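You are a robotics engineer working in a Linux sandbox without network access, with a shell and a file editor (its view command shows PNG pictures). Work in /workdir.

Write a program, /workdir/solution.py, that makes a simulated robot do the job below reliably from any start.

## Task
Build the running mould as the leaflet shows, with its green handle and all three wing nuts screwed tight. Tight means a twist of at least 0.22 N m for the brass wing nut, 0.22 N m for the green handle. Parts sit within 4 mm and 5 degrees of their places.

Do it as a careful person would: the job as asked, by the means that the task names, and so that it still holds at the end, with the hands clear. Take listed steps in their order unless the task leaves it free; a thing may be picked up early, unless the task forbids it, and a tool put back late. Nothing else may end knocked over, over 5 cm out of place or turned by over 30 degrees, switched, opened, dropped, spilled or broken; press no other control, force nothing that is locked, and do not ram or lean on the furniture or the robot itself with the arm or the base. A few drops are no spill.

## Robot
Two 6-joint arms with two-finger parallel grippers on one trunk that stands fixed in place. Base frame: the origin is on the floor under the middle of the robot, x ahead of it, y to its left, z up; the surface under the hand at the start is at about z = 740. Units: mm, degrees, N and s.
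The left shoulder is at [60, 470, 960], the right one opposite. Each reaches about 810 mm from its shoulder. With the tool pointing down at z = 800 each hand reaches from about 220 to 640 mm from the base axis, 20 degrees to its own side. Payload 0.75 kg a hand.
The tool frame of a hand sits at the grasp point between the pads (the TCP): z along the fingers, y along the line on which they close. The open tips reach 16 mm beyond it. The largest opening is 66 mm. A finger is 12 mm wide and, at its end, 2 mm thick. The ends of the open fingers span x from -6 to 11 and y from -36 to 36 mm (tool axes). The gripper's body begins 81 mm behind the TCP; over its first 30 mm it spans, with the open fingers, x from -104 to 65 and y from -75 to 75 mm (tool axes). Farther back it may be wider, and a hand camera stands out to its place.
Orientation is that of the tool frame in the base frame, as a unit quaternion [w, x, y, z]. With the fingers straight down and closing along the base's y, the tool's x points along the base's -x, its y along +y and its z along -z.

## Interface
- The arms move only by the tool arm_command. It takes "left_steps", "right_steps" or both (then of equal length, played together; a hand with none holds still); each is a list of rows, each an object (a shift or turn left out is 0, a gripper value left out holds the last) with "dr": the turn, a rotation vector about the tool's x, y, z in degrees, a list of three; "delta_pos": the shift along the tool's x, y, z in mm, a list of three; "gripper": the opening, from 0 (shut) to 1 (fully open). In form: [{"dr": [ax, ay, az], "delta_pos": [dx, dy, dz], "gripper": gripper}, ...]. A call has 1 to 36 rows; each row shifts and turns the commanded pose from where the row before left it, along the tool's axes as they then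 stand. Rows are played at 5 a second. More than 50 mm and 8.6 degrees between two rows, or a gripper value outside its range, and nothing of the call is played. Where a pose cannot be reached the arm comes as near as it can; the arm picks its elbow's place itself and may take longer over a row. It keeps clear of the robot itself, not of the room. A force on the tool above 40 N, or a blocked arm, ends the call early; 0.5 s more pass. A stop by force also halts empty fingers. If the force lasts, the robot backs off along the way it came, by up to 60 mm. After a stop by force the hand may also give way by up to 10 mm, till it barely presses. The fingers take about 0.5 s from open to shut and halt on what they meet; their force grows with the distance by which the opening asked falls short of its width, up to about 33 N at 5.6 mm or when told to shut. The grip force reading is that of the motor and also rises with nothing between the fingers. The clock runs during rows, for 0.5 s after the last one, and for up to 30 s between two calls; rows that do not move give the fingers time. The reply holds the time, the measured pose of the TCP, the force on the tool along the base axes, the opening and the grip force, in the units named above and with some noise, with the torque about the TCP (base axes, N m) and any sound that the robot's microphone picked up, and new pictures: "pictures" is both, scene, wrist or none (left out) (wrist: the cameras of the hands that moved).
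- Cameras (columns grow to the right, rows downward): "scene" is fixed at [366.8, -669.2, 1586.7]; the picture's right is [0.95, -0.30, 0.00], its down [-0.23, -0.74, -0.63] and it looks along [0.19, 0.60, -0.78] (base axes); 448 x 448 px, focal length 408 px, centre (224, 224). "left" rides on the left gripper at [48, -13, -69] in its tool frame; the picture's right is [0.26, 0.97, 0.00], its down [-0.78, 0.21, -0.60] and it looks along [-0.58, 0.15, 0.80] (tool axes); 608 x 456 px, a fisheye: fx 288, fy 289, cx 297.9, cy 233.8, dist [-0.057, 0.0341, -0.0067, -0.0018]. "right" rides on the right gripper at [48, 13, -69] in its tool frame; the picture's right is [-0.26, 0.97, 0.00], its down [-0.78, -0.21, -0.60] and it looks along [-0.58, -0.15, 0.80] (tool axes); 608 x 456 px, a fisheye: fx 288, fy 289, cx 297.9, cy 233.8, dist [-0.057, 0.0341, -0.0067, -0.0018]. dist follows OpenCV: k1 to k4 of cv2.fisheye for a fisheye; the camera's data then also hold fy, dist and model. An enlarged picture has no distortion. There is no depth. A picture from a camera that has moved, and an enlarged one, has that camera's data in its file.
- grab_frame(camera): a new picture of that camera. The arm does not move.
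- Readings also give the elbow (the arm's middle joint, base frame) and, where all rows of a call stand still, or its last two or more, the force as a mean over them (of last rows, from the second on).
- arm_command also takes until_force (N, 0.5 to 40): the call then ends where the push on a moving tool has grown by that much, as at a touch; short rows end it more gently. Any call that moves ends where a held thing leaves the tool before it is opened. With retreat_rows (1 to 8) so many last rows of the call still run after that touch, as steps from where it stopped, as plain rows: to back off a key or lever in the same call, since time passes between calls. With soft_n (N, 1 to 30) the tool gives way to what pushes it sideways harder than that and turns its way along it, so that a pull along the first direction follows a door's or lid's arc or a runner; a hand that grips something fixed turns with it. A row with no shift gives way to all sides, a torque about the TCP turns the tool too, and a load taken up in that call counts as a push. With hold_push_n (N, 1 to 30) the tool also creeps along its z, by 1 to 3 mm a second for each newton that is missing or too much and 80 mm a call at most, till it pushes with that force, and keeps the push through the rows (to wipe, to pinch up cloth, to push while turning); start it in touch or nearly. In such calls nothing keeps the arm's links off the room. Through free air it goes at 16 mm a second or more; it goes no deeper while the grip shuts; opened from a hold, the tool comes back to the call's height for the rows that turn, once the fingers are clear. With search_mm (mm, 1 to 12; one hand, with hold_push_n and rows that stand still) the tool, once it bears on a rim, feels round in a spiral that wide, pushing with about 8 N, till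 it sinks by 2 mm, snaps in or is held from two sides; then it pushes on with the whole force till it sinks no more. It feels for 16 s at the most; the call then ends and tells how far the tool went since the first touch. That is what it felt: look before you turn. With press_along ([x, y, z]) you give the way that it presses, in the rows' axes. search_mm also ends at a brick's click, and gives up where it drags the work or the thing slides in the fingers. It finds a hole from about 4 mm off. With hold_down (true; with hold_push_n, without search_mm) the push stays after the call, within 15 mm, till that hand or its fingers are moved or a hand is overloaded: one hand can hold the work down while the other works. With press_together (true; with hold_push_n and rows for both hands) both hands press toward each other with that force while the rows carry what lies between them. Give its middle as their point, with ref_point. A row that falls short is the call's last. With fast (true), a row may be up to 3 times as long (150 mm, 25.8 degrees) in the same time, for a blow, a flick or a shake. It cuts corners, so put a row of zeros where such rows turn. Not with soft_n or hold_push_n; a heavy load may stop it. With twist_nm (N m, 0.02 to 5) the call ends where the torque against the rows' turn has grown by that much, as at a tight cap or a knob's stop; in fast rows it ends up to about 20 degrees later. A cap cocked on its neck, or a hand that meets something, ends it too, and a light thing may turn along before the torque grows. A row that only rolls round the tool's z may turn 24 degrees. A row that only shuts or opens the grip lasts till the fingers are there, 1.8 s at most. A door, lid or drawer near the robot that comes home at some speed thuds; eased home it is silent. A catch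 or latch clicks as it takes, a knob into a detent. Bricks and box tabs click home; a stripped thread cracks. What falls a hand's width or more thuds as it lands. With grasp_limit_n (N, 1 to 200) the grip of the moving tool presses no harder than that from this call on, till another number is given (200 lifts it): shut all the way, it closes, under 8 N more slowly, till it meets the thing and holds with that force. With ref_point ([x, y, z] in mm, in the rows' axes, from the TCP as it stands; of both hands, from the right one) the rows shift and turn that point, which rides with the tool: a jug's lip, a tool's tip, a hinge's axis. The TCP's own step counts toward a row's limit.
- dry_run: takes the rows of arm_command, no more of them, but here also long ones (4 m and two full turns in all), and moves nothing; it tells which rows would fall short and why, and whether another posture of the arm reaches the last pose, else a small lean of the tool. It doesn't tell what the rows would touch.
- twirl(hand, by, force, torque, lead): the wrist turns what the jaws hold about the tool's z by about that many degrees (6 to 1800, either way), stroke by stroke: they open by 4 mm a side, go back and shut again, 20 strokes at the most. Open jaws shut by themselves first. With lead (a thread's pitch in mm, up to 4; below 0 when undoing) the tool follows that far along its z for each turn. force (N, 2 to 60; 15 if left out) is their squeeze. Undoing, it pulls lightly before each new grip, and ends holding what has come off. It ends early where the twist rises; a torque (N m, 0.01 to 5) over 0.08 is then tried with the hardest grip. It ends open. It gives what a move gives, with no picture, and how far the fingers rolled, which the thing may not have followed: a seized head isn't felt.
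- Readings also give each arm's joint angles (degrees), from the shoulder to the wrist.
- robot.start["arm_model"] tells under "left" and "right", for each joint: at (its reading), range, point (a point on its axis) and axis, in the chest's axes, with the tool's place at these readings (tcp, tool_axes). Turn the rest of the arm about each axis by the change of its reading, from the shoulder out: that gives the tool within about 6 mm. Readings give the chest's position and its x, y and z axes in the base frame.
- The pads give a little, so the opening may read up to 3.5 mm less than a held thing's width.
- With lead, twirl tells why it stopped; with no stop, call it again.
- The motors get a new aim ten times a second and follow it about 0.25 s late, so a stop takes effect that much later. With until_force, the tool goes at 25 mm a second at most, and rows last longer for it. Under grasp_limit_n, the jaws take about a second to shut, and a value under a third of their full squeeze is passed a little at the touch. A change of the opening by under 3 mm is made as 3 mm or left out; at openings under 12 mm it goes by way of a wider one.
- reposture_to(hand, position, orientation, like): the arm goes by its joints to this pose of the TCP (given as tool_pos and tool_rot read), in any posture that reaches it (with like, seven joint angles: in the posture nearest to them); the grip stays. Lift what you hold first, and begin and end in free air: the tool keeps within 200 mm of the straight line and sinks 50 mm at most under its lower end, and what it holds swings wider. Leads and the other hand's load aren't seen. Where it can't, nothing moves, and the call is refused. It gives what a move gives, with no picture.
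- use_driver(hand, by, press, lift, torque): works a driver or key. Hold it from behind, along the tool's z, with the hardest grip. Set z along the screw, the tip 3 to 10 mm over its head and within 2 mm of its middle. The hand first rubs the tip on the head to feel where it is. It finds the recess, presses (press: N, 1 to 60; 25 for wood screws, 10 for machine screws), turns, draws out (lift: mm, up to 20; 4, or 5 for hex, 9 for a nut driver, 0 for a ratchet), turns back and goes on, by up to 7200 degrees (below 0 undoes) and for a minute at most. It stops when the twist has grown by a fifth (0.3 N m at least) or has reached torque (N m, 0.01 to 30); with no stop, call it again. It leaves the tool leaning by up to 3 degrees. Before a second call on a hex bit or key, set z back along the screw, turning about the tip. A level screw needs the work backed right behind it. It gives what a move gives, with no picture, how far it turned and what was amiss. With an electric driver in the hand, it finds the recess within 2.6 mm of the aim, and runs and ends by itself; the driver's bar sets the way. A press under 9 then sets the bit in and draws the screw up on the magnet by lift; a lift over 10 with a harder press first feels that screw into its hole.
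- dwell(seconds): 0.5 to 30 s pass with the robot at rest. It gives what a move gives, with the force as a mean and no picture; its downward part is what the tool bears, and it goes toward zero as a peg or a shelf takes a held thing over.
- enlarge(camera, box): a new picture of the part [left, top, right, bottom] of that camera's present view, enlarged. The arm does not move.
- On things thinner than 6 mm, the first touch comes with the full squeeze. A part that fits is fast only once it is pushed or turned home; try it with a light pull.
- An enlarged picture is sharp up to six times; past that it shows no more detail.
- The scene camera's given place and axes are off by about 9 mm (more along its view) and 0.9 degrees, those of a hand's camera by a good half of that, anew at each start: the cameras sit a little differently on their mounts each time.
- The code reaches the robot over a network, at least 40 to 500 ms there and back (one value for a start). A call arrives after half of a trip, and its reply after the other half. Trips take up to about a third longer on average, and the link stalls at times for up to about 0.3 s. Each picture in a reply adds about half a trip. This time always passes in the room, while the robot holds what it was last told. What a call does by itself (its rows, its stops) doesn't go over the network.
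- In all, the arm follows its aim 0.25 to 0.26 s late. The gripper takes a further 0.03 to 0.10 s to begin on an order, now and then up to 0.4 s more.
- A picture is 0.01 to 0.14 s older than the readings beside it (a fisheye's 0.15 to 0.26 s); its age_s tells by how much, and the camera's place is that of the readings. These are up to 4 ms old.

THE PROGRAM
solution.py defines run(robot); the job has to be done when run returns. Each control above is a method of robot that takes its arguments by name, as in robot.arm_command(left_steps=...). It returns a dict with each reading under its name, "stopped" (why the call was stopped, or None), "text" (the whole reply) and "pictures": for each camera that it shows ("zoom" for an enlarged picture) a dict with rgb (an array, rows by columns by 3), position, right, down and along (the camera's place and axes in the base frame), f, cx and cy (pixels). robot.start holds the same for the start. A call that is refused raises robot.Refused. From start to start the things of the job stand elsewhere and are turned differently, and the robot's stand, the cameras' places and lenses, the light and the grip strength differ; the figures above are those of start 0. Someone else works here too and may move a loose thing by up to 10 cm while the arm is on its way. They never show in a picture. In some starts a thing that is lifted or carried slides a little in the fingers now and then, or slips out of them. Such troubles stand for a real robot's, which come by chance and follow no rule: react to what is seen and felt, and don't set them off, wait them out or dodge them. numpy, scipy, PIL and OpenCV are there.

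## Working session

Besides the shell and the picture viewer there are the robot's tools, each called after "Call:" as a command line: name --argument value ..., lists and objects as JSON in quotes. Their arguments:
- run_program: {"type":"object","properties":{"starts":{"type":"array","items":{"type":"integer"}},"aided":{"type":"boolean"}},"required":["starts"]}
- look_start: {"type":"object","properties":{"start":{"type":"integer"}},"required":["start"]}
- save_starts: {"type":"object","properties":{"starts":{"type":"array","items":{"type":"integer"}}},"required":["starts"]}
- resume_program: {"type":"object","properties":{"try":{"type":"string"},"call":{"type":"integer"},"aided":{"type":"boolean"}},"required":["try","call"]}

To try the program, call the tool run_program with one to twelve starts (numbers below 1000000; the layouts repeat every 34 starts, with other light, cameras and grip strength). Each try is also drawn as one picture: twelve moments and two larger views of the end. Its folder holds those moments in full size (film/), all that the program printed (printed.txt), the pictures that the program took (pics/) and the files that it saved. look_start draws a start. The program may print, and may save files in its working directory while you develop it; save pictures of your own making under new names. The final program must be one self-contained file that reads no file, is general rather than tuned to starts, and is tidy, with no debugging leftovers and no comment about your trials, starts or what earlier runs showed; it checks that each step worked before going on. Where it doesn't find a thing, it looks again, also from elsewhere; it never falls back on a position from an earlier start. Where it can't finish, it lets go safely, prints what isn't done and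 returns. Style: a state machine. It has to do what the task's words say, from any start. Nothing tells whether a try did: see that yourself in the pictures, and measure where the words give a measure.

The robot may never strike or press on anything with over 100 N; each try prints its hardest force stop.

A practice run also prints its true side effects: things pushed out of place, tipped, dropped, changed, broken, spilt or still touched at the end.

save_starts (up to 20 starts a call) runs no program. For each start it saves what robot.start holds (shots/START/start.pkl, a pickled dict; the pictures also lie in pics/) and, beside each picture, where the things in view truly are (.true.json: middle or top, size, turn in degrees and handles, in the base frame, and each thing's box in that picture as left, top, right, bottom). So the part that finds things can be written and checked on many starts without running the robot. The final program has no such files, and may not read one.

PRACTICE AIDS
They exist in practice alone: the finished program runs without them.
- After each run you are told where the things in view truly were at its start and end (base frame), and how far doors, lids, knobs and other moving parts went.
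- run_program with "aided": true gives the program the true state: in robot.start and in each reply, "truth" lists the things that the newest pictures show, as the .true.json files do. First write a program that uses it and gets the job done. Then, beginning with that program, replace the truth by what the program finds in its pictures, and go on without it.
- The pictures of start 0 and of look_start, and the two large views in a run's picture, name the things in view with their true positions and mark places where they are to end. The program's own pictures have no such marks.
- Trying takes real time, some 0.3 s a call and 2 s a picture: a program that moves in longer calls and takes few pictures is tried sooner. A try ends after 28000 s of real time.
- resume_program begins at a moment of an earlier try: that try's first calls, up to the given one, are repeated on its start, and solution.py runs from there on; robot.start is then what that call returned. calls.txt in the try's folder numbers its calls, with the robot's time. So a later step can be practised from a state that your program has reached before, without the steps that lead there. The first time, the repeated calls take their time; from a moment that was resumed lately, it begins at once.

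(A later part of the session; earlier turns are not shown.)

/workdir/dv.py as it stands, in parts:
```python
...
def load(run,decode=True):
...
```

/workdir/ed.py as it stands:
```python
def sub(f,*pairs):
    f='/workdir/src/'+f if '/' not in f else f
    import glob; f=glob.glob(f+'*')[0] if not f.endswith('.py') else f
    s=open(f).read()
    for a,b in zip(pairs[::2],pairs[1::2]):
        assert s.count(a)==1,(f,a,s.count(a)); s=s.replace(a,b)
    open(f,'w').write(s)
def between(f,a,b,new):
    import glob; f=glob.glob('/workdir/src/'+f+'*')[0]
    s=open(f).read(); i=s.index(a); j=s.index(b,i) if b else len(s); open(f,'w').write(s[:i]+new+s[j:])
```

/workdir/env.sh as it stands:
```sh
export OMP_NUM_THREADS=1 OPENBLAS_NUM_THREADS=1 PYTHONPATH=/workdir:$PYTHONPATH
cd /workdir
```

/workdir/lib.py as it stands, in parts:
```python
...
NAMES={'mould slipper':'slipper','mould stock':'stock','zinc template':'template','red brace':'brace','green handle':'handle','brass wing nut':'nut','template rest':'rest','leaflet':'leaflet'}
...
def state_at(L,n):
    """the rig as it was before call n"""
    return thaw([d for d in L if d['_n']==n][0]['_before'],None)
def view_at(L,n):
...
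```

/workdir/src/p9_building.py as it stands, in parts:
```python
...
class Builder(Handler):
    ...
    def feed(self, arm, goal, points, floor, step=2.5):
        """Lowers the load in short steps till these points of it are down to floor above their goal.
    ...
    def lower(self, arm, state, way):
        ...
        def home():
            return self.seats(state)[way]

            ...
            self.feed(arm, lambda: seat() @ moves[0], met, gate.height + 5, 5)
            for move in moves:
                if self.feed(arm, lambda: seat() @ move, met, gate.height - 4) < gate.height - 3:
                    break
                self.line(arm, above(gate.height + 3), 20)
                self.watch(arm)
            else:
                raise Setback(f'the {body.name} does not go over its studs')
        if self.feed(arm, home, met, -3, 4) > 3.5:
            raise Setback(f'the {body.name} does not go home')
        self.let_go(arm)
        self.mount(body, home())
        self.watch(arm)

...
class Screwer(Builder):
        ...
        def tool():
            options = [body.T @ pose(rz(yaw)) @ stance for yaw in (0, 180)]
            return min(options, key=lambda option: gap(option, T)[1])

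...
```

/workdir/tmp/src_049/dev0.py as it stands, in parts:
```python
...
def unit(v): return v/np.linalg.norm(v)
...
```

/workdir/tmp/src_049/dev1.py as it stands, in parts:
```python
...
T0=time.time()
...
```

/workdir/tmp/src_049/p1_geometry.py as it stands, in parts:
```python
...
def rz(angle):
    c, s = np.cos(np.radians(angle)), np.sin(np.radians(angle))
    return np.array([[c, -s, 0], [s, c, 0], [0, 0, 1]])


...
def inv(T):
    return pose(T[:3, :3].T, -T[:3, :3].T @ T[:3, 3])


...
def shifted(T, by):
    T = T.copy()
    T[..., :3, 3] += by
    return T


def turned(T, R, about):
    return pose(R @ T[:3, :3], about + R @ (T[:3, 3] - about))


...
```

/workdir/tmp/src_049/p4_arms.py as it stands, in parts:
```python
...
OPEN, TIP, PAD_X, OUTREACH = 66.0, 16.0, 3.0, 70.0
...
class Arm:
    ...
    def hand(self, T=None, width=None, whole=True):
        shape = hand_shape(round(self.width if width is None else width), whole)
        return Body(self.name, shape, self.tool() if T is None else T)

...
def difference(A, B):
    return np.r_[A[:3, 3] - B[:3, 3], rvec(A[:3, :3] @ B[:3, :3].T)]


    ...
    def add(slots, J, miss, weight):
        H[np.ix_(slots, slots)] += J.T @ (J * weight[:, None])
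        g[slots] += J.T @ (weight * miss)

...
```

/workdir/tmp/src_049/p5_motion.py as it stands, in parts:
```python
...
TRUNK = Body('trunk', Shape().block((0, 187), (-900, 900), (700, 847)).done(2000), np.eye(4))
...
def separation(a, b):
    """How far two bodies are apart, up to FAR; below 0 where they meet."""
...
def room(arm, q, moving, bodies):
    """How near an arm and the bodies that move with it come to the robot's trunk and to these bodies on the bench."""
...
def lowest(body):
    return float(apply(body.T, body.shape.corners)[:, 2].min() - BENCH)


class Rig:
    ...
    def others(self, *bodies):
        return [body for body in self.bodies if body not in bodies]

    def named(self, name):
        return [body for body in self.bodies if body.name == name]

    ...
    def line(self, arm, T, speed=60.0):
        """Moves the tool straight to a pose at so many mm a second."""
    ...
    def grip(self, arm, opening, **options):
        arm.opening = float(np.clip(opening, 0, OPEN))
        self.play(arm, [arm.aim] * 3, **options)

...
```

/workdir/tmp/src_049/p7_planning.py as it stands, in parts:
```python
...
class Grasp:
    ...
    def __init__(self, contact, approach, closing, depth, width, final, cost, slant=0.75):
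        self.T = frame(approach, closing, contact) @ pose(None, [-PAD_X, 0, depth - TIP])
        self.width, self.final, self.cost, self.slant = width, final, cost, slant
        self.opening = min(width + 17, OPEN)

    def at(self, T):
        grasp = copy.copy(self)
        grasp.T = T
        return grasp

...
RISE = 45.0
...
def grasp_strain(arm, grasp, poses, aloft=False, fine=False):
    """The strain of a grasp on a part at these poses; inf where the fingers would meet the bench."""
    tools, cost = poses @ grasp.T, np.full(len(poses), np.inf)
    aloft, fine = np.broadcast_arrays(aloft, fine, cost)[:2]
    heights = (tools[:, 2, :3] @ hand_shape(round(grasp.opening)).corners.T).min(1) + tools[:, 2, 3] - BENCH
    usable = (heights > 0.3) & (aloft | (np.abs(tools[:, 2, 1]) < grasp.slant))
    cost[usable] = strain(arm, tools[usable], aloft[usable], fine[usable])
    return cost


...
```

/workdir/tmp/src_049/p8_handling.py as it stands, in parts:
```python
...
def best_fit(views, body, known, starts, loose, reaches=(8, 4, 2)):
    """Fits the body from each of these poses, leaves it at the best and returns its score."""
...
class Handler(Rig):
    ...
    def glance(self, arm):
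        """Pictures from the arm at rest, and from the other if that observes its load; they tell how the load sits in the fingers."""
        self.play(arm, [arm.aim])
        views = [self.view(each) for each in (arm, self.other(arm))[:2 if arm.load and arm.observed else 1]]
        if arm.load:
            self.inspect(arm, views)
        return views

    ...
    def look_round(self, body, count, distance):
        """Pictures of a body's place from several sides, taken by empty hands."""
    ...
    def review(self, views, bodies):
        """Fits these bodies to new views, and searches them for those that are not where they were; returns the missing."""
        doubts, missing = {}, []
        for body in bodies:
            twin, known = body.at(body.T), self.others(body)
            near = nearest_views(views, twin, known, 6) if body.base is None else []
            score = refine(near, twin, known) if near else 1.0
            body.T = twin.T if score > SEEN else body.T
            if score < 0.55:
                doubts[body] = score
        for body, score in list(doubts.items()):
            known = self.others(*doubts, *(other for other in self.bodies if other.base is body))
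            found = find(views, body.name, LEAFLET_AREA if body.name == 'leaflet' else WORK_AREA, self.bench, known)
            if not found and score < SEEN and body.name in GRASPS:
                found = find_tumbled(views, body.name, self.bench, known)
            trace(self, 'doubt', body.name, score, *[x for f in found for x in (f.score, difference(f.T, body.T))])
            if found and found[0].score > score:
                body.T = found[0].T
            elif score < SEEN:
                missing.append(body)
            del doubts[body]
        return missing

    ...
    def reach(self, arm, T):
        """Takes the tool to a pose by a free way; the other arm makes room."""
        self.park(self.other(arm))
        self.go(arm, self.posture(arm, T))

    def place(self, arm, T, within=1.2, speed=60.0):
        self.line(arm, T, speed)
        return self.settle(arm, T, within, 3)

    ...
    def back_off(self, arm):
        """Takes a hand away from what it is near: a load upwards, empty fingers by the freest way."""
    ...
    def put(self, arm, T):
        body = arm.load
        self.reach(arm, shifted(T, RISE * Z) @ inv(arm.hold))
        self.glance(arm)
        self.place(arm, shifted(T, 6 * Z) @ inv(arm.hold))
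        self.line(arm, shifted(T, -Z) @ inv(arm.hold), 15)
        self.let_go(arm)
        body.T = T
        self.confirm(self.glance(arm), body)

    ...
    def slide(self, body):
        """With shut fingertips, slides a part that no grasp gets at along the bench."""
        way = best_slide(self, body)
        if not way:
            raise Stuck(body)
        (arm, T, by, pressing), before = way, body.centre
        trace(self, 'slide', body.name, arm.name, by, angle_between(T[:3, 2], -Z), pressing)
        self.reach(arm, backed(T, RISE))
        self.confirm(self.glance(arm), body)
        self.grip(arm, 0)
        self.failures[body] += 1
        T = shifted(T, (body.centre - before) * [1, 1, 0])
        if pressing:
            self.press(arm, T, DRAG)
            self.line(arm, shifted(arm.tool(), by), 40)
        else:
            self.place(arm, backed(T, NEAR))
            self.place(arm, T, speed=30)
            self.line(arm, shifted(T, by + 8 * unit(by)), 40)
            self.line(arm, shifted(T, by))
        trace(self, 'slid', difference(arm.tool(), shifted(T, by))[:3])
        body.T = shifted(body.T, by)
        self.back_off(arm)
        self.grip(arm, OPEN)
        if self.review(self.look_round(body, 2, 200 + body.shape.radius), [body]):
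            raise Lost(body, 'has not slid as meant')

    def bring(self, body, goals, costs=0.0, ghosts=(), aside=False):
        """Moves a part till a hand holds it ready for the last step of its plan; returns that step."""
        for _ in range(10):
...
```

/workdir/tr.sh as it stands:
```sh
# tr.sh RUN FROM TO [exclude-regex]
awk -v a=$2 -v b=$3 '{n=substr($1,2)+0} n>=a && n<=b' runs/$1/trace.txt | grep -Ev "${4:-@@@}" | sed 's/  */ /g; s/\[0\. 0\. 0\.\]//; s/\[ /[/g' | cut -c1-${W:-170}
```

```bash
. /workdir/env.sh; cd /workdir; python - <<'E'
from ed import *
sub('p7',"""        self.opening = min(width + 17, OPEN)

    def at(self, T):
        grasp = copy.copy(self)
        grasp.T = T
""","""        self.opening, self.floor = min(width + 17, OPEN), 0.3

    def at(self, T):
        \"\"\"The grasp as it has turned out; with it, a part may be let go a little above the bench.\"\"\"
        grasp = copy.copy(self)
        grasp.T, grasp.floor = T, -4.0
""","usable = (heights > 0.3) &","usable = (heights > grasp.floor) &")
sub('p8',"""        body = arm.load
        self.reach(arm, shifted(T, RISE * Z) @ inv(arm.hold))
        self.glance(arm)
        self.place(arm, shifted(T, 6 * Z) @ inv(arm.hold))
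        self.line(arm, shifted(T, -Z) @ inv(arm.hold), 15)
""","""        body = arm.load
        self.reach(arm, shifted(T, RISE * Z) @ inv(arm.hold))
        self.glance(arm)
        down = shifted(T, max(-1, -lowest(arm.hand(T @ inv(arm.hold), arm.grasp.opening))) * Z) @ inv(arm.hold)
        self.place(arm, shifted(down, 7 * Z))
        self.line(arm, down, 15)
""")
E
bash tr.sh 049_start49 72 400 "track|feed|site\?" | cut -c1-200; cat src/p6_finding.py | sed -n '/^def refine/,$p'
```

```text
[72] leaf 0.61 stoc 0.86 slip 0.74 brac 0.83 brac 0.82 temp 0.66 rest 0.78 hand 0.69 nut 0.80 nut 0.77 nut 0.74 []
[72] leaf 0.61 stoc 0.86 slip 0.74 brac 0.83 brac 0.82 temp 0.66 rest 0.78 hand 0.69 nut 0.80 nut 0.77 nut 0.74 []
[72] == PREPARE cpu 79 wall 488
[72] site [300. 80.] -80.00 (249.9130928871765, 161.07282498736419)
[72] brace lS(287,60|t0) lD(620,320|t0)
[76] confirm brace 0.66 [-0.96 -0.51 -0.01 -0.01 0.01 -0.04]
[79] confirm brace 0.61 [0.26 0.29 -0.02 -0.03 -0.01 -0.02]
[84] inspect brace 0.89 [-0.68 0.62 0.05 -3.27 0.24 -0.1 ] 23.00 
[84] brace lD(620,320|t3)
[87] inspect brace 0.88 [0.03 0.03 -0.19 -0.42 0.08 -0.07] 23.00 
[95] confirm brace 0.89 [0.07 0.28 -0.01 0.01 -0.02 -0.17]
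[95] == SLIPPER cpu 210 wall 1047
[95] slipper lS(539,154|t0) lG(300,80|t0)
[99] confirm slipper 0.60 [0.5 0.34 -0.02 -0.07 0.03 -0.07]
[102] confirm slipper 0.56 [-0.7 0.74 -0.09 -0.15 -0.07 0.08]
[107] inspect slipper 0.51 [-1.06 0.49 0.46 -0.13 0.04 -0.09] 49.70 
[107] slipper lG(300,80|t0)
[110] inspect slipper 0.52 [-0.85 -0.03 -0.78 0.17 0.12 -0.05] 49.70 
[119] confirm slipper 0.65 [-0.08 -0.14 -0.02 -0.06 -0.03 0.23]
[119] slide template left [35.36 35.36 0. ] 9.09 False
[122] confirm template 0.71 [0.07 0.71 -0.93 0.47 -0.18 -0.1 ]
[128] slid [1.74 1.8 0.53]
[136] doubt template 0.11 0.38 [377.62 -14.83 33.11 111.31 -135.45 -4.42]
[136] nut rS(407,-3|t1) rA(421,-42|t95) lA(421,-42|t40) lD(620,560|t45)
[141] confirm nut 0.77 [0.19 -0.29 0.24 -0.06 3.01 -0.23]
[145] confirm nut 0.77 [0.35 -0.14 -0.6 -0.51 -2.17 0.25]
[153] inspect nut 0.83 [-0.57 0.69 -1.6 -1.08 -2.92 0.76] 8.70 
[153] nut rA(421,-42|t94) lA(421,-42|t40) lD(620,560|t45)
[157] inspect nut 0.76 [-0.01 0.06 0.22 -0.56 0.51 -0.53] 8.70 
[162] taker sees 0.75 [1.61 -0.48 -2.34 -0.67 0.26 1.4 ]
[165] taker sees 0.70 [-0.2 0.2 0.97 0.09 0.19 0.08]
[171] inspect nut 0.71 [-0.14 0.65 -0.05 -0.33 -1.62 0.46] 39.60 
[171] nut lD(620,560|t43)
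[175] inspect nut 0.72 [-0.08 0.04 0.54 -0.17 1.79 -0.39] 39.60 
[182] confirm nut 0.67 [2.71 -0.98 -0.42 -0.52 0.4 0.88]
[182] == STOCK cpu 256 wall 1277
[182] stock lS(370,342|t0) lG(308,81|t0)
[186] confirm stock 0.82 [0.06 0.52 0.01 -0.04 0. -0.05]
[189] confirm stock 0.84 [0.23 0.13 0.01 -0.05 -0.01 0.02]
[193] inspect stock 0.81 [-0.08 -0.06 -0.48 0.53 -0.18 0.29] 17.50 
[196] inspect stock 0.82 [-0.06 0.1 0.05 -0.09 -0.07 -0.01] 17.50 [0.11 0. -0.52]
[196] stock lG(308,81|t1)
[199] inspect stock 0.81 [-0. -0. 0.06 0.01 -0.01 -0.02] 17.50 [0.11 0. -0.52]
[202] inspect stock 0.80 [0.08 0.01 -0.03 -0.02 0.09 -0.02] 17.50 [0.11 0. -0.52]
[278] == TEMPLATE cpu 261 wall 1408
[278] template 
[278] Stuck put_on:2704>bring:2078>slide:2047 : there is no free way to move the template
[278] == RECOVER cpu 269 wall 1419
[357] in place? 0.24 [0.39 1.25 2.13]
[357] doubt template 0.26 0.65 [-395.66 1.99 -31.85 -117.4 131.24 4.3 ]
[357] == TEMPLATE cpu 291 wall 1561
[357] template lS(433,562|t21) lA(429,-23|t74) rA(429,-23|t17) rG(307,83|t30)
[362] confirm template 0.77 [0.22 0.03 -0.52 -0.57 -0.05 -0.02]
[368] confirm template 0.76 [-0.06 -0.1 0.62 -0.19 0.25 0.09]
[373] inspect template 0.56 [-3.32 -4.32 -4.96 0.21 1.82 -2.08] 40.20 
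[373] template lA(429,-23|t73) rA(429,-23|t17) rG(307,83|t30)
[377] inspect template 0.68 [-0.44 -0.76 1.18 -0.13 -0.5 -0.43] 40.20 
[383] taker sees 0.89 [0.41 -2.34 5.05 -2.3 -0.88 -0.59]
[387] taker sees 0.76 [0.07 0.21 -2.49 1.95 -0.1 0.15]
[396] inspect template 0.84 [-0.24 -3.62 0.04 1.58 0.03 1.92] 22.50 
[396] template rG(307,83|t30)
def refine(views, body, known, reaches=(8, 4, 2), loose=None):
    """Fits the body to the views; returns how well they agree with it, from 0 to 1."""
    edges, count = fit(views, {body: SLACKS.get(body.name, ON_BENCH) if loose is None else loose}, known, reaches)[body]
    return edges * count / (count + 3) * colour_share(views, body, known)


def find(views, name, region, bench, known, count=1):
    """Up to count things of this name, apart from the known ones; the best first."""
    scored = []
    for T in guesses(views, name, region, bench, known, 30 if name == 'template' else 8 + 6 * count):
        body = Body(name, SHAPES[name], T)
        scored.append((refine(nearest_views(views, body, known, 4), body, known, (12, 8, 4, 2)), body))
    found = []
    for score, body in sorted(scored, key=lambda s: -s[0]):
        sure = sum(other.score > 0.6 for other in found) >= count
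        if len(found) < count + 2 and not sure and score > 0.2 and not any(overlap(body, other) for other in found + known):
            body = polish(views, body, known)
            found += [] if any(overlap(body, other) for other in found + known) else [body]
    return sorted((body for body in found if body.score > 0.38), key=lambda body: -body.score)[:count]


def find_tumbled(views, name, bench, known):
    """A part that has fallen against or onto something, in whatever pose: guesses at random are bettered step by step."""
    shape, (inner, outer), random = SHAPES[name], probes(name), np.random.default_rng(0)
    step, corner = 3.0, np.append(WORK_AREA[0], BENCH + 1.5)
    cells = tuple((np.append(WORK_AREA[1] - WORK_AREA[0], 130) / step).astype(int))
    volume = colour_volume(views, name, corner, cells, step, known)
    spots = np.argwhere(volume > max(0.7 * ndimage.uniform_filter(volume, 3).max(), 0.25)) * step + corner
    spots = spots[bench.distance(spots) < 0]
    if not len(spots):
        return []

    def match(poses):
        index = np.moveaxis(spread(poses, np.vstack([inner, outer])) - corner, 2, 0) / step
        values = ndimage.map_coordinates(volume, index, order=1)
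        return values[:, :len(inner)].mean(1) - 0.6 * values[:, len(inner):].mean(1)

    turns = Rotation.random(3000, rng=random).as_matrix()
    poses = np.array([pose(R, spot - R @ shape.centre) for R, spot in zip(turns, random.choice(spots, len(turns)))])
    poses = poses[np.argsort(-match(poses))[:60]]
    for size in np.repeat(np.geomspace(0.3, 0.03, 12), 6):
        moved = np.array([shifted(turned(T, rmat(random.normal(0, 60 * size, 3)), apply(T, shape.centre)),
                                  random.normal(0, shape.radius * size / 2, 3)) for T in poses])
        poses = np.where((match(moved) > match(poses))[:, None, None], moved, poses)
    twins = [Body(name, shape, T) for T in poses[np.argsort(-match(poses))[:20]]]
    views, spot = nearest_views(views, twins[0], known, 6), twins[0].centre
    twins += [twins[0].at(pose(R, spot - R @ shape.centre)) for R in turns[:130 * (shape.radius < 40)]]
    for reaches, most in (((8, 5, 3), 25), ((5, 3, 2), 6), ((3, 2, 2), 1)):
        for twin in twins:
            twin.score = refine(views, twin, known, reaches, slack(5, 20))
        twins = sorted(twins, key=lambda twin: -twin.score * coverage(views, twin, known) ** 2)[:most]
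    return [twin for twin in twins if twin.score > 0.38 and lowest(twin) > -3 and not any(overlap(twin, other) for other in known)]


def coverage(views, body, known):
    """Of what the views show in a body's colour round it: the share that the body accounts for."""
    hits = []
    for view in views:
        key = body.name, *known
        if key not in view.cache:
            view.cache[key] = view.rays(np.argwhere(colours(view)[body.name] * open_pixels(view, known) > 128)[::3, ::-1].astype(float))
        towards, back = body.centre - view.centre, inv(body.T)
        rays = view.cache[key][norm(np.cross(view.cache[key], towards)) < 1.5 * body.shape.radius]
        if len(rays):
            hits.append(body.shape.hides(apply(back, view.centre), apply(back, view.centre + 2 * norm(towards) * rays), 1).mean())
    return float(np.mean(hits or [0]))


def overlap(body, other):
    return (other.shape.distance(apply(inv(other.T) @ body.T, probes(body.name)[0])) < 0).mean() > 0.25


def polish(views, body, known, rounds=3):
    """The best fit among a body's pose and the poses that are easily mistaken for it."""
    views = nearest_views(views, body, known, 6)
    if body.shape.radius < 40:
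        pivot = apply(body.T, 31 * Z) if body.name == 'handle' else body.centre
        twins = [turned(body.T, rz(yaw), pivot) for yaw in range(0, 360, 45)] + rolled(body)
    else:
        twins = [body.T] + [body.T @ pose(None, way * 6 * np.eye(3)[body.shape.half.argmax()]) for way in (-1, 1)]
        if body.name in ('rest', 'leaflet'):
            twins += [body.T @ pose(None, way * np.eye(3)[body.shape.half[:2].argmin()]) for way in (-21, -14, -7, 7, 14, 21)]
        if body.name == 'leaflet':
            twins += [body.T @ pose(None, way * X) for way in (-45, -30, -15, 15, 30, 45)]
        if body.name == 'slipper':
            twins += [turned(T, rz(180), body.centre) for T in twins]
        if body.name == 'template':
            twins += [turned(body.T, rmat(roll * body.T[:3, 1]), body.centre) for roll in (-10, 10)]
            twins += [body.T @ pose(rz(180), [0, y, 0]) for y in (137, 157, 177)]
    twins = [body.at(T) for T in twins]
    for twin in twins:
        twin.score = refine(views, twin, known, (5, 3, 2, 2))
    best = max(twins, key=lambda twin: twin.score)
    again = rounds > 1 and best.score < 0.6 and norm(best.centre - body.centre) > 4
    return polish(views, best, known, rounds - 1) if again else best
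```

```bash
. /workdir/env.sh; cd /workdir; python - <<'E'
from ed import *
sub('p8',"if found and found[0].score > score:","if found and found[0].score > max(score, 0.45):",
"""        body.T = shifted(body.T, by)
        self.back_off(arm)
        self.grip(arm, OPEN)
        if self.review(self.look_round(body, 2, 200 + body.shape.radius), [body]):
""","""        body.T = shifted(body.T, by)
        self.back_off(arm)
        self.grip(arm, OPEN)
        views = self.look_round(body, 2, 200 + body.shape.radius)
        starts = [shifted(turned(body.T, rz(yaw), body.centre), -short * unit(by)) for short in (0, 10, 20, 30) for yaw in (0, -12, 12, -24, 24)]
        best_fit(views, body, self.others(body), starts, None, (12, 8, 4, 2))
        if self.review(views, [body]):
""")
E
timeout 300 python - <<'E'
from lib import *
L=dv.load('049_start49'); ns=[d['_n'] for d in L if 128<d['_n']<=136 and d['_name']=='grab_frame']; print(ns)
V=[view_at(L,n) for n in ns]; rig=V[-1][1]; views=[v for v,r in V]; body=rig.named('template')[0]; by=np.array([35.36,35.36,0]); T0=body.T
starts = [shifted(turned(body.T, rz(yaw), body.centre), -short * unit(by)) for short in (0, 10, 20, 30) for yaw in (0, -12, 12, -24, 24)]
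t=time.time(); print(best_fit(views, body, rig.others(body), starts, None, (12, 8, 4, 2)),difference(body.T,T0),time.time()-t)
E
bash tr.sh 049_start46 640 830 "track|inspect|site\?" | cut -c1-170
```

```text
[133, 136]
0.5734677375744529 [-13.23 -16.19   3.1   -2.33   1.01   6.69] 0.6433656215667725
[640] feed [-0.7 -0.6 0.2] [-0.7 -0.1 0.2] tip 0.4
[644] feed [-0.9 -0. 0.3] [-0.9 -0.3 0.2] tip 0.8
[648] feed [-0.9 -1. 0.1] [-0.9 -0.1 0.3] tip 1.2
[652] == HIGH_BRACE cpu 200 wall 1811
[652] brace rS(379,-389|t15) rG(381,36|t15)
[657] confirm brace 0.71 [0.21 0.04 -0.02 0. 0.02 -0.14]
[660] confirm brace 0.72 [0. -0.71 -0.03 0.01 0.02 0.09]
[665] brace rG(381,36|t15)
[670] observer 6.13 [-115.42 -110.89 178.98]
[681] feed [-0.7 0.1 26.7] [-0.7 0.7 25.9] tip 0.2
[685] feed [-0.4 -0.2 26. ] [-0.4 0.2 26. ] tip 0.0
[689] feed [-0. -0.4 21.2] [-0. 0.1 21.4] tip 0.1
[693] feed [-1.9 -0.2 22.2] [-1.9 -0. 20.9] tip 0.1
[697] feed [0.8 -0.3 18.6] [0.8 0.2 18.6] tip 0.0
[701] feed [-0.3 -0.1 17.6] [-0.3 0.2 17.5] tip 0.1
[705] feed [-0.6 0.9 14.8] [-0.6 0.3 14.4] tip 0.1
[709] feed [1.4 1. 10.7] [1.4 1. 11.1] tip 0.0
[713] feed [-1.1 0.1 11.9] [-1.1 0.2 10.3] tip 0.1
[717] feed [-0.1 0.4 9.6] [-0.1 0.3 8.7] tip 0.2
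[721] feed [-0.1 -0.5 9.5] [-0.2 -1.1 8.2] tip 0.1
[725] feed [0.5 -0.2 8.5] [0.5 -0.9 8.1] tip 0.1
[725] Setback put_on:2705>lower:2264 : the brace does not go home
[725] == RECOVER cpu 205 wall 1919
[736] confirm brace 0.88 [-0.69 0.59 -0. 0.01 0.02 0.1 ]
[805] == HIGH_BRACE cpu 207 wall 2035
[805] brace rS(459,-120|t15) rG(381,37|t15)
[809] confirm brace 0.85 [0.6 0.74 -0.01 -0.04 -0.01 0.11]
[812] confirm brace 0.80 [0.08 0.26 -0.01 -0.06 -0.01 0.04]
[817] brace rG(381,37|t15)
[822] observer 6.13 [-115.74 -111.23 178.28]
```

```bash
. /workdir/env.sh; cd /workdir; bash tr.sh 049_start46 826 900 "inspect|site\?" | cut -c1-150; bash tr.sh 049_start46 700 726 "inspect|feed" | cut -c1-150; timeout 100 python - <<'E'
from lib import *
L=dv.load('049_start46',False)
for d in L:
    if 702<=d['_n']<=726 and d['_name']=='arm_command':
        print(d['_n'],[k[0] for k in d['_kw'] if 'steps' in k],d['right_tool_pos'],d['right_force'],[(t['name'][:9],t['centre'],t['yaw']) for t in d.get('truth') or [] if NAMES[t['name']] in('brace','stock','slipper')])
E
```

```text
[830] track 0.75 777 [0.25 0.44 0.21 -0.07] stock yaw -0.74 [0.48 0.45 -0.07 -0.3 -0.13 -0.03] [0.27 0.66 0.19 0.08 -0.1 -0.12]
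[834] feed [0.5 -0.6 24.2] [0.5 -0.3 24.2] tip 0.1
[838] feed [-0.3 -0.2 22.6] [-0.3 0.1 21.3] tip 0.1
[842] feed [-0.7 0. 22.8] [-0.7 -0.4 21.5] tip 0.0
[846] feed [0.4 0.2 22. ] [0.4 0.1 21.8] tip 0.0
[850] track 0.75 760 [-0.03 0.28 0.14 -0. ] stock yaw -0.81 [0.36 0.37 -0.16 -0.08 0.06 0.01] [0.01 0.59 -0.03 0.09 -0.05 -0.09]
[854] feed [0.8 0.3 20.9] [0.8 0.7 21.2] tip 0.1
[858] feed [0.9 -0.1 19.9] [0.9 -0.7 20.4] tip 0.0
[862] feed [1.1 -0.8 16.7] [1.1 -0. 17.2] tip 0.0
[866] feed [0.1 0.6 16.9] [0.1 0.3 17.4] tip 0.1
[870] feed [0.1 0.2 13.9] [0.1 0.5 14.2] tip 0.1
[874] feed [0.9 -0.9 10.2] [0.9 -0.6 10.7] tip 0.1
[878] feed [-0.4 0.1 7.2] [-0.4 -0.7 6.5] tip 0.1
[882] feed [-0.5 -0.6 4.3] [-0.5 0.1 3.8] tip 0.1
[886] feed [-0.9 -0.3 1.6] [-0.9 0.2 1.4] tip 0.2
[890] feed [-1.4 -0.5 1.1] [-1.4 -0.4 1.4] tip 0.6
[894] feed [-0.9 -0.9 0.6] [-0.9 -1. 1.3] tip 1.1
[898] track 0.76 679 [0.02 -0.28 -0.03 0.11] stock yaw -0.86
[898] == LOW_NUT cpu 214 wall 2155
[898] nut rS(310,-287|t45) rD(340,-200|t45) lD(340,-200|t45) lD(540,160|t45) lD(540,160|t0) lG(287,191|t0)
[725] Setback put_on:2705>lower:2264 : the brace does not go home
[725] == RECOVER cpu 205 wall 1919
702 ['r'] [384.9, 34.8, 859.6] [2.6, 1.7, -1.4] [('mould sli', [305.0, 80.0, 791.0], -82.0), ('mould sto', [370.0, 89.0, 791.0], -82.0), ('red brace', [368.0, 144.0, 818.0], -30.0), ('red brace', [384.0, 35.0, 844.0], 46.0)]
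703 ['r'] [384.8, 34.8, 859.7] [2.6, 1.9, -1.2] [('mould sli', [305.0, 80.0, 791.0], -82.0), ('mould sto', [370.0, 89.0, 791.0], -82.0), ('red brace', [368.0, 144.0, 818.0], -30.0), ('red brace', [384.0, 35.0, 844.0], 46.0)]
706 ['r'] [383.9, 33.3, 855.9] [-0.8, -0.7, -0.1] [('mould sli', [305.0, 80.0, 791.0], -82.0), ('mould sto', [370.0, 89.0, 791.0], -82.0), ('red brace', [368.0, 144.0, 818.0], -30.0), ('red brace', [383.0, 33.0, 840.0], 46.0)]
707 ['r'] [383.8, 33.3, 856.0] [-1.4, -3.3, -1.9] [('mould sli', [305.0, 80.0, 791.0], -82.0), ('mould sto', [370.0, 89.0, 791.0], -82.0), ('red brace', [368.0, 144.0, 818.0], -30.0), ('red brace', [383.0, 33.0, 840.0], 46.0)]
710 ['r'] [384.8, 35.4, 856.3] [1.6, 2.1, -0.1] [('mould sli', [305.0, 80.0, 791.0], -82.0), ('mould sto', [370.0, 89.0, 791.0], -82.0), ('red brace', [368.0, 144.0, 818.0], -30.0), ('red brace', [384.0, 36.0, 841.0], 46.0)]
711 ['r'] [384.8, 35.3, 856.2] [2.2, 2.3, 0.0] [('mould sli', [305.0, 80.0, 791.0], -82.0), ('mould sto', [370.0, 89.0, 791.0], -82.0), ('red brace', [368.0, 144.0, 818.0], -30.0), ('red brace', [384.0, 35.0, 841.0], 46.0)]
714 ['r'] [384.5, 34.9, 854.3] [2.8, 4.8, 0.9] [('mould sli', [305.0, 80.0, 791.0], -82.0), ('mould sto', [370.0, 89.0, 791.0], -82.0), ('red brace', [368.0, 144.0, 818.0], -30.0), ('red brace', [383.0, 35.0, 839.0], 46.0)]
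715 ['r'] [384.5, 34.8, 854.3] [2.8, 3.8, -0.6] [('mould sli', [305.0, 80.0, 791.0], -82.0), ('mould sto', [370.0, 89.0, 791.0], -82.0), ('red brace', [368.0, 144.0, 818.0], -30.0), ('red brace', [383.0, 35.0, 839.0], 46.0)]
718 ['r'] [384.0, 35.9, 854.1] [0.3, 0.6, -0.2] [('mould sli', [306.0, 80.0, 791.0], -82.0), ('mould sto', [370.0, 89.0, 791.0], -82.0), ('red brace', [368.0, 144.0, 818.0], -30.0), ('red brace', [383.0, 36.0, 838.0], 46.0)]
719 ['r'] [384.0, 35.8, 854.0] [1.9, 2.4, -0.8] [('mould sli', [306.0, 80.0, 791.0], -82.0), ('mould sto', [370.0, 89.0, 791.0], -82.0), ('red brace', [368.0, 144.0, 818.0], -30.0), ('red brace', [383.0, 36.0, 838.0], 46.0)]
722 ['r'] [383.7, 34.9, 853.4] [-0.9, -0.4, -0.7] [('mould sli', [306.0, 80.0, 791.0], -82.0), ('mould sto', [370.0, 89.0, 791.0], -82.0), ('red brace', [368.0, 144.0, 818.0], -30.0), ('red brace', [382.0, 35.0, 838.0], 46.0)]
723 ['r'] [383.6, 34.9, 853.5] [-0.3, -0.6, 0.2] [('mould sli', [306.0, 80.0, 791.0], -82.0), ('mould sto', [370.0, 89.0, 791.0], -82.0), ('red brace', [368.0, 144.0, 818.0], -30.0), ('red brace', [382.0, 35.0, 838.0], 46.0)]
726 ['r'] [383.8, 35.2, 889.2] [-0.8, -0.8, -0.3] [('mould sli', [305.0, 80.0, 791.0], -82.0), ('mould sto', [370.0, 89.0, 791.0], -82.0), ('red brace', [368.0, 144.0, 818.0], -30.0), ('red brace', [383.0, 35.0, 874.0], 46.0)]
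```

```bash
. /workdir/env.sh; cd /workdir; python - <<'E'
from ed import *
sub('p9_',"        if self.feed(arm, home, met, -3, 4) > 3.5:","        if all(self.feed(arm, lambda: home() @ move, met, -3, 4) > 3.5 for move in moves[:6]):")
E
bash tr.sh 049_start51 72 200 "inspect|site\?|track|feed|confirm" | cut -c1-170; bash tr.sh 049_start51 755 850 "inspect|site\?|track|feed" | cut -c1-170;  bash tr.sh 049_start54 72 440 "site\?|track|feed" | grep -v "inspect.*stock" | cut -c1-170
```

```text
[72] leaf 0.51 stoc 0.84 slip 0.76 brac 0.82 brac 0.81 temp 0.59 rest 0.77 hand 0.69 nut 0.77 nut 0.77 nut 0.73 []
[72] leaf 0.51 stoc 0.84 slip 0.76 brac 0.82 brac 0.81 temp 0.59 rest 0.77 hand 0.69 nut 0.77 nut 0.77 nut 0.73 []
[72] == PREPARE cpu 81 wall 479
[72] site [340. 100.] 180.00 (96.22723649534916, 0.8916580795710811)
[72] == SLIPPER cpu 123 wall 691
[72] slipper lS(436,91|t0) lG(340,100|t0)
[89] slipper lG(340,100|t1)
[99] slide brace right [50. 0. 0.] 57.42 True
[108] pressing [1.87 -1.11 2.3 ] 57.42
[109] slid [1.42 0.28 1.71]
[118] doubt brace 0.00 0.83 [-49.9 -0.55 0.04 0.01 -0.03 -0.11]
[118] nut rS(417,-111|t1) rA(413,-51|t36) lA(413,-51|t101) lD(500,520|t45)
[133] nut rA(413,-51|t36) lA(413,-51|t101) lD(500,520|t45)
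[141] taker sees 0.63 [0.44 0.25 -0.46 -0.55 1.44 0.43]
[146] taker sees 0.59 [-0.34 1.28 -0.1 0.88 -0.07 -0.47]
[155] nut lD(500,520|t44)
[165] == STOCK cpu 170 wall 1017
[165] stock lS(408,269|t0) lG(340,92|t0)
[184] stock lG(340,92|t0)
[755] confirm brace 0.83 [0.24 0.16 -0.01 0.01 0.01 0.05]
[759] pressing [0.92 0.96 8.92] 55.89
[760] slid [-0.03 3.1 8.57]
[769] doubt brace 0.00 0.78 [-50.37 -0.01 -0.01 -0.03 -0.01 -179.98]
[769] brace 
[769] slide brace right [50. 0. 0.] 49.47 True
[772] confirm brace 0.82 [0.1 0.21 -0.03 0.01 0. -0. ]
[776] pressing [0.09 0.45 -0.19] 49.47
[777] slid [-0.11 0.11 -0.84]
[786] doubt brace 0.00 0.76 [-43.53 1. 0.07 -0.01 0.02 176.47]
[786] brace 
[786] slide brace right [46.19 19.13 0. ] 48.21 True
[789] confirm brace 0.82 [-0.22 0.5 -0.03 0.01 0.01 0.09]
[793] pressing [0.71 0.38 -0.03] 48.21
[794] slid [0.5 1.36 -0.28]
[803] doubt brace 0.00 0.81 [-37.59 -17.98 -0. -0.01 -0.02 -4.1 ]
[803] brace 
[803] slide brace right [35.36 35.36 0. ] 42.55 True
[806] confirm brace 0.92 [-0.03 1.07 -0.01 0.01 -0. 0.04]
[810] pressing [0.58 0.56 0.07] 42.55
[811] slid [0.82 -0.27 0.08]
[820] doubt brace 0.19 0.84 [-5.72 -7.77 0.02 -0.04 0. 0.16]
[820] brace rS(274,-256|t0) rG(284,32|t0)
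[824] confirm brace 0.94 [0.43 -0.48 -0.01 -0.01 0. 0. ]
[827] confirm brace 0.92 [0.24 0.4 -0.03 -0. -0.02 -0.01]
[833] brace rG(284,32|t1)
[838] observer 6.40 [-81.77 208.48 92.15]
[72] leaf 0.54 stoc 0.82 slip 0.72 brac 0.85 brac 0.84 temp 0.69 rest 0.76 hand 0.71 nut 0.81 nut 0.73 nut 0.71 []
[72] leaf 0.54 stoc 0.82 slip 0.72 brac 0.85 brac 0.84 temp 0.69 rest 0.76 hand 0.71 nut 0.81 nut 0.73 nut 0.71 []
[72] == PREPARE cpu 79 wall 568
[72] site [300. 60.] -80.00 (116.5395709936968, 9.123116413240936)
[72] == SLIPPER cpu 124 wall 792
[72] slipper lS(416,66|t0) lG(300,60|t0)
[76] confirm slipper 0.61 [-0.21 0.44 0.01 0.02 -0.06 0.09]
[80] confirm slipper 0.47 [-0.15 -0.02 0.08 -0.09 -0.19 -0.11]
[85] inspect slipper 0.33 [-0.98 0.57 0.92 -0.2 -0.76 0.08] 49.60 
[88] Lost set_slipper:2695>bring:2085>pick:1992 : the slipper did not hang in the fingers as meant
[88] == RECOVER cpu 126 wall 843
[168] doubt leaflet 0.54 0.52 [0.25 0.07 -0.03 0.08 -0.23 0.05]
[168] == SLIPPER cpu 133 wall 988
[168] slipper lS(414,68|t0) lG(300,60|t0)
[172] confirm slipper 0.58 [0.61 -0.02 -0.02 0.02 0.1 0.03]
[176] confirm slipper 0.48 [-0.16 0.07 -0.05 -0.19 0.08 -0.04]
[181] inspect slipper 0.40 [-0.25 0.6 0.08 -0.46 -0.41 -0.32] 49.60 
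[181] slipper lG(300,60|t1)
[184] inspect slipper 0.42 [0.07 -0.04 0.04 0.05 0.06 0.02] 49.60 
[191] confirm slipper 0.60 [-0.23 0.01 -0.01 -0. 0. -0.35]
[191] slide template left [-35.36 -35.36 0. ] 4.77 True
[194] confirm template 0.78 [-0.34 1.61 -2.69 3.8 0.34 -0.25]
[198] pressing [1.82 -1.49 0.73] 4.77
[199] slid [0.92 -1.14 -5.12]
[208] doubt template 0.05 0.56 [34.37 29.01 5.36 -10.64 -0.56 0.46]
[208] nut rS(328,-150|t2) rA(329,-34|t38) lA(329,-34|t99) lD(620,560|t45)
[213] confirm nut 0.68 [0.16 0.42 -0.19 0.81 -0.91 0.1 ]
[216] confirm nut 0.62 [-0.03 -0.23 -0.3 0.4 1.53 0.38]
[223] inspect nut 0.76 [-1.44 -0.26 0.16 0.02 -0.16 -0.09] 8.70 
[223] nut rA(329,-34|t38) lA(329,-34|t99) lD(620,560|t45)
[226] inspect nut 0.81 [0.32 0.12 -0.3 0.4 0.23 -0.51] 8.70 
[231] taker sees 0.78 [1.41 -0.61 -1.14 -1.33 0.65 -0.31]
[234] taker sees 0.80 [-0.07 -0.16 -0.01 -0.45 0.48 0.25]
[240] inspect nut 0.76 [0.29 0.33 0. 0.29 0.05 -0.38] 39.40 
[240] nut lD(620,560|t45)
[244] inspect nut 0.74 [-0.01 0.08 0.41 0.01 1.25 -0.02] 39.40 
[250] confirm nut 0.72 [-0.66 -0.48 -0.54 -0.79 -0.12 -0.16]
[250] == STOCK cpu 192 wall 1256
[250] stock lS(458,322|t0) lG(308,61|t0)
[254] confirm stock 0.31 [-8.07 -5.02 -0.01 0. -0.01 -0.34]
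[254] Lost put_on:2704>bring:2085>pick:1974>confirm:1838 : the stock is not where it was
[254] == RECOVER cpu 193 wall 1270
[332] in place? 0.03 [-0.29 -0.59 2.22]
[332] doubt stock 0.16 0.79 [-2.88 45.77 9.01 66.93 5.78 -0.45]
[332] doubt template 0.53 0.80 [-0.17 1.5 -1.24 4.41 -0.05 0.22]
[332] == STOCK cpu 231 wall 1442
[332] stock lS(455,368|t23) lA(405,76|t55) rA(405,76|t46) rG(307,61|t15)
[336] confirm stock 0.85 [-0.04 0.3 -0.01 -0.08 0.08 0.05]
[339] confirm stock 0.80 [0.09 -0.11 -0.05 -0.08 0.07 0.07]
[346] stock lA(405,76|t55) rA(405,76|t46) rG(307,61|t15)
[354] taker sees 0.90 [0.48 -1.01 -0.36 -1.06 0.18 0.02]
[358] taker sees 0.79 [0.15 0.29 1.1 0.68 0. -0.01]
[366] stock rG(307,61|t15)
[431] == TEMPLATE cpu 236 wall 1638
[431] template lS(439,236|t21) lA(429,-23|t74) rA(429,-23|t17) rG(305,56|t30)
[437] confirm template 0.83 [1.32 0. 0.48 0.33 1.23 0.28]
```

```bash
. /workdir/env.sh; cd /workdir; timeout 200 python - <<'E'
from lib import *
L=dv.load('049_start51',False)
for d in L:
    if (104<=d['_n']<=111 or 753<=d['_n']<=762) and d['_name']=='arm_command':
        print(d['_n'],[k[0] for k in d['_kw'] if 'steps' in k],d['right_tool_pos'],d['right_force'],d['right_joint angles'],d['right_elbow'],d['stopped'])
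for n in (108,759):
    rig=state_at(L,n+1); a=rig.arms[1]; print(a.q,[(b.name,round(room(a,a.q,[a.hand()],[b]),1)) for b in rig.bodies],separation(a.hand(),TRUNK),a.tool()[:3,2],a.tool()[:3,0])
L=dv.load('049_start54',False); last={}
for d in L[:340]:
    for t in d.get('truth') or []:
        k=NAMES[t['name']]
        if k in('stock','template','rest'):
            v=(t['centre'],t['yaw'],t.get('tilt'))
            if last.get(k)!=v: print(d['_n'],d['_name'],k,v,d.get('left_tool_pos'))
            last[k]=v
E
```

```text
105 ['r'] [265.1, -297.2, 798.9] [0.7, 0.7, -1.1] [38.0, 42.4, 0.0, 98.7, 2.8, 95.7, -35.7] [253.9, -318.1, 1142.0] None
106 ['r'] [247.7, -284.1, 769.9] [1.1, 1.6, -1.2] [40.8, 45.8, 0.0, 99.2, 5.1, 91.2, -34.3] [254.1, -302.0, 1126.1] None
107 ['r'] [247.6, -285.2, 762.7] [-2.7, -3.0, 5.9] [40.7, 46.9, 0.0, 98.9, 5.1, 90.5, -35.2] [257.0, -300.1, 1120.9] None
108 ['r'] [248.0, -285.2, 762.1] [-4.5, -4.6, 4.9] [40.7, 46.9, 0.0, 98.9, 5.0, 90.3, -35.4] [257.1, -301.1, 1121.1] None
109 ['r'] [297.4, -282.5, 761.9] [1.2, 0.9, 2.1] [37.0, 51.6, 0.0, 87.6, 1.9, 97.1, -37.5] [277.0, -306.0, 1100.0] None
110 ['r'] [297.3, -282.6, 775.0] [-2.8, -1.5, -0.2] [37.1, 49.7, 0.0, 88.1, 1.9, 98.4, -37.3] [273.1, -309.1, 1108.0] None
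111 ['r'] [296.9, -282.0, 810.5] [-1.1, 0.0, -0.3] [37.1, 44.8, 0.0, 89.5, 2.1, 101.9, -36.8] [262.0, -317.1, 1130.9] None
753 ['r'] [243.0, -273.4, 804.4] [0.8, 0.4, 0.1] [45.8, 40.6, 0.0, 99.6, 1.7, 95.0, 18.2] [228.0, -298.0, 1149.1] None
754 ['r'] [243.1, -273.4, 804.4] [-0.4, 1.0, -0.3] [45.8, 40.6, 0.0, 99.6, 1.7, 95.0, 18.2] [228.0, -298.0, 1149.1] None
756 ['r'] [243.1, -273.3, 804.4] [1.2, 0.6, 0.3] [45.8, 40.6, 0.0, 99.6, 1.7, 94.9, 18.2] [228.0, -298.0, 1149.1] None
757 ['r'] [248.5, -283.3, 770.6] [-1.5, -0.5, -0.3] [44.4, 45.3, 0.0, 99.2, 0.4, 90.8, 16.9] [242.0, -292.0, 1128.9] None
758 ['r'] [248.7, -283.2, 769.2] [-9.1, -7.0, 17.5] [44.4, 45.5, 0.0, 99.0, 0.4, 90.7, 16.9] [243.1, -290.8, 1128.0] None
759 ['r'] [249.2, -282.6, 769.5] [-6.6, -5.0, 8.5] [44.4, 45.6, 0.0, 98.8, 0.5, 90.9, 16.9] [243.0, -291.2, 1127.0] None
760 ['r'] [297.9, -279.4, 769.6] [-3.2, -0.9, 3.4] [40.6, 50.1, 0.0, 88.0, -2.9, 97.2, 14.4] [263.9, -295.0, 1106.9] None
761 ['r'] [298.0, -279.1, 781.0] [1.3, 0.5, -0.6] [40.6, 48.5, 0.0, 88.5, -2.8, 98.2, 14.5] [261.0, -297.9, 1113.8] None
762 ['r'] [297.4, -279.3, 816.1] [1.9, 1.3, -1.0] [40.6, 43.5, 0.0, 89.9, -2.9, 101.6, 14.5] [250.0, -306.8, 1137.0] None
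[ 40.72  46.93  98.91   5.    90.26 -35.42] [('leaflet', 40.0), ('stock', 40.0), ('slipper', 40.0), ('brace', 2.2), ('brace', 40.0), ('template', 40.0), ('rest', 40.0), ('handle', 40.0), ('nut', 40.0), ('nut', 28.8), ('nut', 31.9)] 40.0 [-0.74 -0.39 -0.54] [-0.09 -0.75  0.66]
[44.38 45.63 98.81  0.47 90.89 16.94] [('leaflet', 40.0), ('stock', 40.0), ('slipper', 40.0), ('brace', 7.9), ('brace', 40.0), ('template', 40.0), ('rest', 40.0), ('handle', 40.0), ('nut', 40.0), ('nut', 40.0), ('nut', 40.0)] 39.9627685546875 [-0.66 -0.5  -0.56] [-0.6  -0.09  0.79]
0 start stock ([519.0, 322.0, 791.0], -86.0, 0) [334.2, 114.8, 992.9]
0 start template ([509.0, 272.0, 744.0], -86.0, 69) [334.2, 114.8, 992.9]
0 start rest ([438.0, 450.0, 781.0], -90.0, 0) [334.2, 114.8, 992.9]Traceback (most recent call last):
  File "<stdin>", line 11, in <module>
KeyError: 'drying plaster roundel'
```

```bash
. /workdir/env.sh; cd /workdir; python - <<'E'
import json,glob,collections
c=collections.defaultdict(set)
for f in glob.glob('shots/*/pics/*.true.json'):
    j=json.load(open(f)); s=int(f.split('/')[1])
    for t in (j if isinstance(j,list) else j.get('things',[])):
        c[t['name']].add((s,tuple(t.get('centre',())),tuple(t.get('size',()))))
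for k,v in c.items(): print(k,len({x[0] for x in v}), sorted(v)[:34] if k not in('mould slipper','mould stock','zinc template','red brace','green handle','brass wing nut','template rest','leaflet') else '')
E
sed -n '/^ANY_WAY/,$p' src/p7_planning.py; grep -n "WORK_AREA\|LEAFLET_AREA" src/p[1-6]*.py | head -5
```

```text
mould slipper 34 
mould stock 34 
zinc template 34 
red brace 34 
green handle 34 
brass wing nut 34 
template rest 29 
leaflet 11 
ANY_WAY = range(0, 360, 30)
PLACES = {
    State.SLIPPER: Place('slipper', None, seats((0, 0), 0)),
    State.STOCK: Place('stock', 'centre', seats(CENTRE_STUD, 0)),
    State.TEMPLATE: Place('template', 'centre', seats(CENTRE_STUD, 0)),
    State.HANDLE: Place('handle', 'centre', seats(CENTRE_STUD, 72, ANY_WAY)),
    State.LOW_BRACE: Place('brace', 'low', brace_seats(LOW_STUD, STOCK_STUD, 71.8)),
    State.HIGH_BRACE: Place('brace', 'high', brace_seats(HIGH_STUD, STOCK_STUD, 83.8)),
    State.LOW_NUT: Place('nut', 'low', seats(LOW_STUD, 83.6, ANY_WAY)),
    State.HIGH_NUT: Place('nut', 'high', seats(HIGH_STUD, 95.6, ANY_WAY)),
    State.STOCK_NUT: Place('nut', 'stock', seats(STOCK_STUD, 95.6, ANY_WAY))}
SCREWS = ('handle', 'nut')
ELBOW_ROOM = 24.0


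def ghosts(site, before=None):
    """The mould as it will stand on a site before this step, or in the end."""
    return [Body(place.part, SHAPES[place.part], site @ place.seats[0])
            for state, place in PLACES.items() if before is None or state.value < before.value]


@functools.cache
def props(state):
    """Tool poses, in the slipper's frame, in which shut fingertips hold the mould down while a hand turns this screw."""
    mould = ghosts(np.eye(4), State(state.value + 1))
    turning = Shape().lathe(0, 0, [(45, 0), (65, 75)]).lathe(0, 0, [(100, 85), (100, 400)]).done(20)
    mould.append(Body('', turning, shifted(mould[-1].T, 3 * Z * (state is State.HANDLE))))
    if state is State.HANDLE:
        spots = [[x, y, top] for x, top in ((-118.5, 71.8), (118.5, 83.8)) for y in (-11, 11)]
    else:
        spots = [[x, y, 17.6] for x in (-64, 64) for y in (-10, 10)] + [[0, -35, 70], [0, 75, 72]]
        spots += [apply(body.T, [x, 0, 11.6]) for body in mould if body.name == 'brace' for x in (-50, 0, 50)]

    def clear(T):
        hands = [Body('', hand_shape(0), backed(shifted(T, rise * Z), back, True)) for rise, back in ((6, 0), (12, 25), (12, RISE))]
        return all(separation(hand, body) > 5 and apply(hand.T, hand.shape.corners)[:, 2].min() > 15 for hand in hands for body in mould)

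    return np.array(list(itertools.islice(filter(clear, touches(spots, (15, 58), np.random.default_rng(0))), 300)))


def upright_strain(arm, places):
    """The strain of standing straight above these places with the wrist's roll in mid range."""
    outward = unit((places - arm.shoulder) * [1, 1, 0])
    tools = np.zeros((len(places), 4, 4))
    tools[:, :3], tools[:, 3, 3] = np.stack([-outward, np.cross(Z, outward), 0 * outward - Z, places], 2), 1
    return strain(arm, tools, fine=True)


def screwing_strain(rig, sites, state, held):
    """How awkward it is on each site for one arm to turn a screw, and for the other to hold the mould if it is to be held."""
    screws, costs = spread(sites, PLACES[state].seats[:1, :3, 3] + (37 if state is State.HANDLE else 22) * Z)[:, 0], []
    for arm in rig.arms:
        costs.append(2 * upright_strain(arm, screws))
        able = np.isfinite(costs[-1])
        if held and able.any():
            costs[-1][able] += np.min([strain(rig.other(arm), sites[able] @ T, True) for T in props(state)[:150]], 0)
    return np.minimum(*costs)


def sites(rig, slipper):
    """Unlike poses for the slipper at which the arms can build the mould, and their rough costs; the best first."""
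    poses = np.vstack([[slipper.T], lying_about(slipper.shape, [rz(yaw) for yaw in range(0, 360, 10)], 20)])
    cost = np.r_[0, 2 + norm(poses[1:, :2, 3] - slipper.T[:2, 3]) / 700]
    base = np.mgrid[-130:131:20, -25:26:50, :1].reshape(3, -1).T
    outline = np.vstack([base, np.mgrid[-9:10:18, -46:176:17, :1].reshape(3, -1).T])
    rim, fixtures = (f(spread(poses, outline)).min(1) for f in free_room(rig.bench, [b for b in rig.bodies if b.name not in GRASPS]))
    cost = cost + np.where((rim > 10) & (fixtures > 35), 2 * ramp(rim, 35, 10) ** 2 + 3 * ramp(fixtures, 110, 35) ** 2, np.inf)
    poses, cost = poses[np.isfinite(cost)], cost[np.isfinite(cost)]
    for body in rig.others(slipper):
        if body.name in GRASPS:
            apart = free_room(rig.bench, [body])[1](spread(poses, base if body.name == 'stock' else outline)).min(1)
            cost = cost + np.where(apart < ELBOW_ROOM + GRID, 5 if body.name == 'template' else 3, 1.5 * ramp(apart, 90, ELBOW_ROOM) ** 2)
    screws = [state for state, place in PLACES.items() if place.part in SCREWS]
    bound = cost + sum(screwing_strain(rig, poses, state, False) for state in screws)
    best = np.argsort(bound)[:min(3000, np.isfinite(bound).sum())]
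    poses, cost = poses[best], cost[best] + sum(screwing_strain(rig, poses[best], state, True) for state in screws)
    for name in ('stock', 'template', 'brace'):
        for place, body in zip([place for place in PLACES.values() if place.part == name], rig.named(name)):
            handed = name == 'template' and body.T[2, 2] < 0.8
            cost = cost + np.min([strain(arm, poses @ place.seats[0] @ grasp.T, fine=True) + dislike(rig, body, grasp)
                                  + (2 + 2 * handed) * ((arm.side * body.T[1, 3] > 0) != handed)
                                  for arm in rig.arms for grasp in GRASPS[name] if grasp.final], 0)
    best = []
    for index in np.argsort(cost)[:np.isfinite(cost).sum()]:
        if len(best) < 12 and all((np.array(gap(poses[index], poses[other])) > (45, 25)).any() for other in best):
            best.append(index)
    return poses[best], cost[best]


src/p6_finding.py:3:WORK_AREA = np.array([[170.0, -680.0], [830.0, 680.0]])
src/p6_finding.py:4:LEAFLET_AREA = np.array([[600.0, -450.0], [1000.0, 450.0]])
src/p6_finding.py:175:    step, corner = 3.0, np.append(WORK_AREA[0], BENCH + 1.5)
src/p6_finding.py:176:    cells = tuple((np.append(WORK_AREA[1] - WORK_AREA[0], 130) / step).astype(int))
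```

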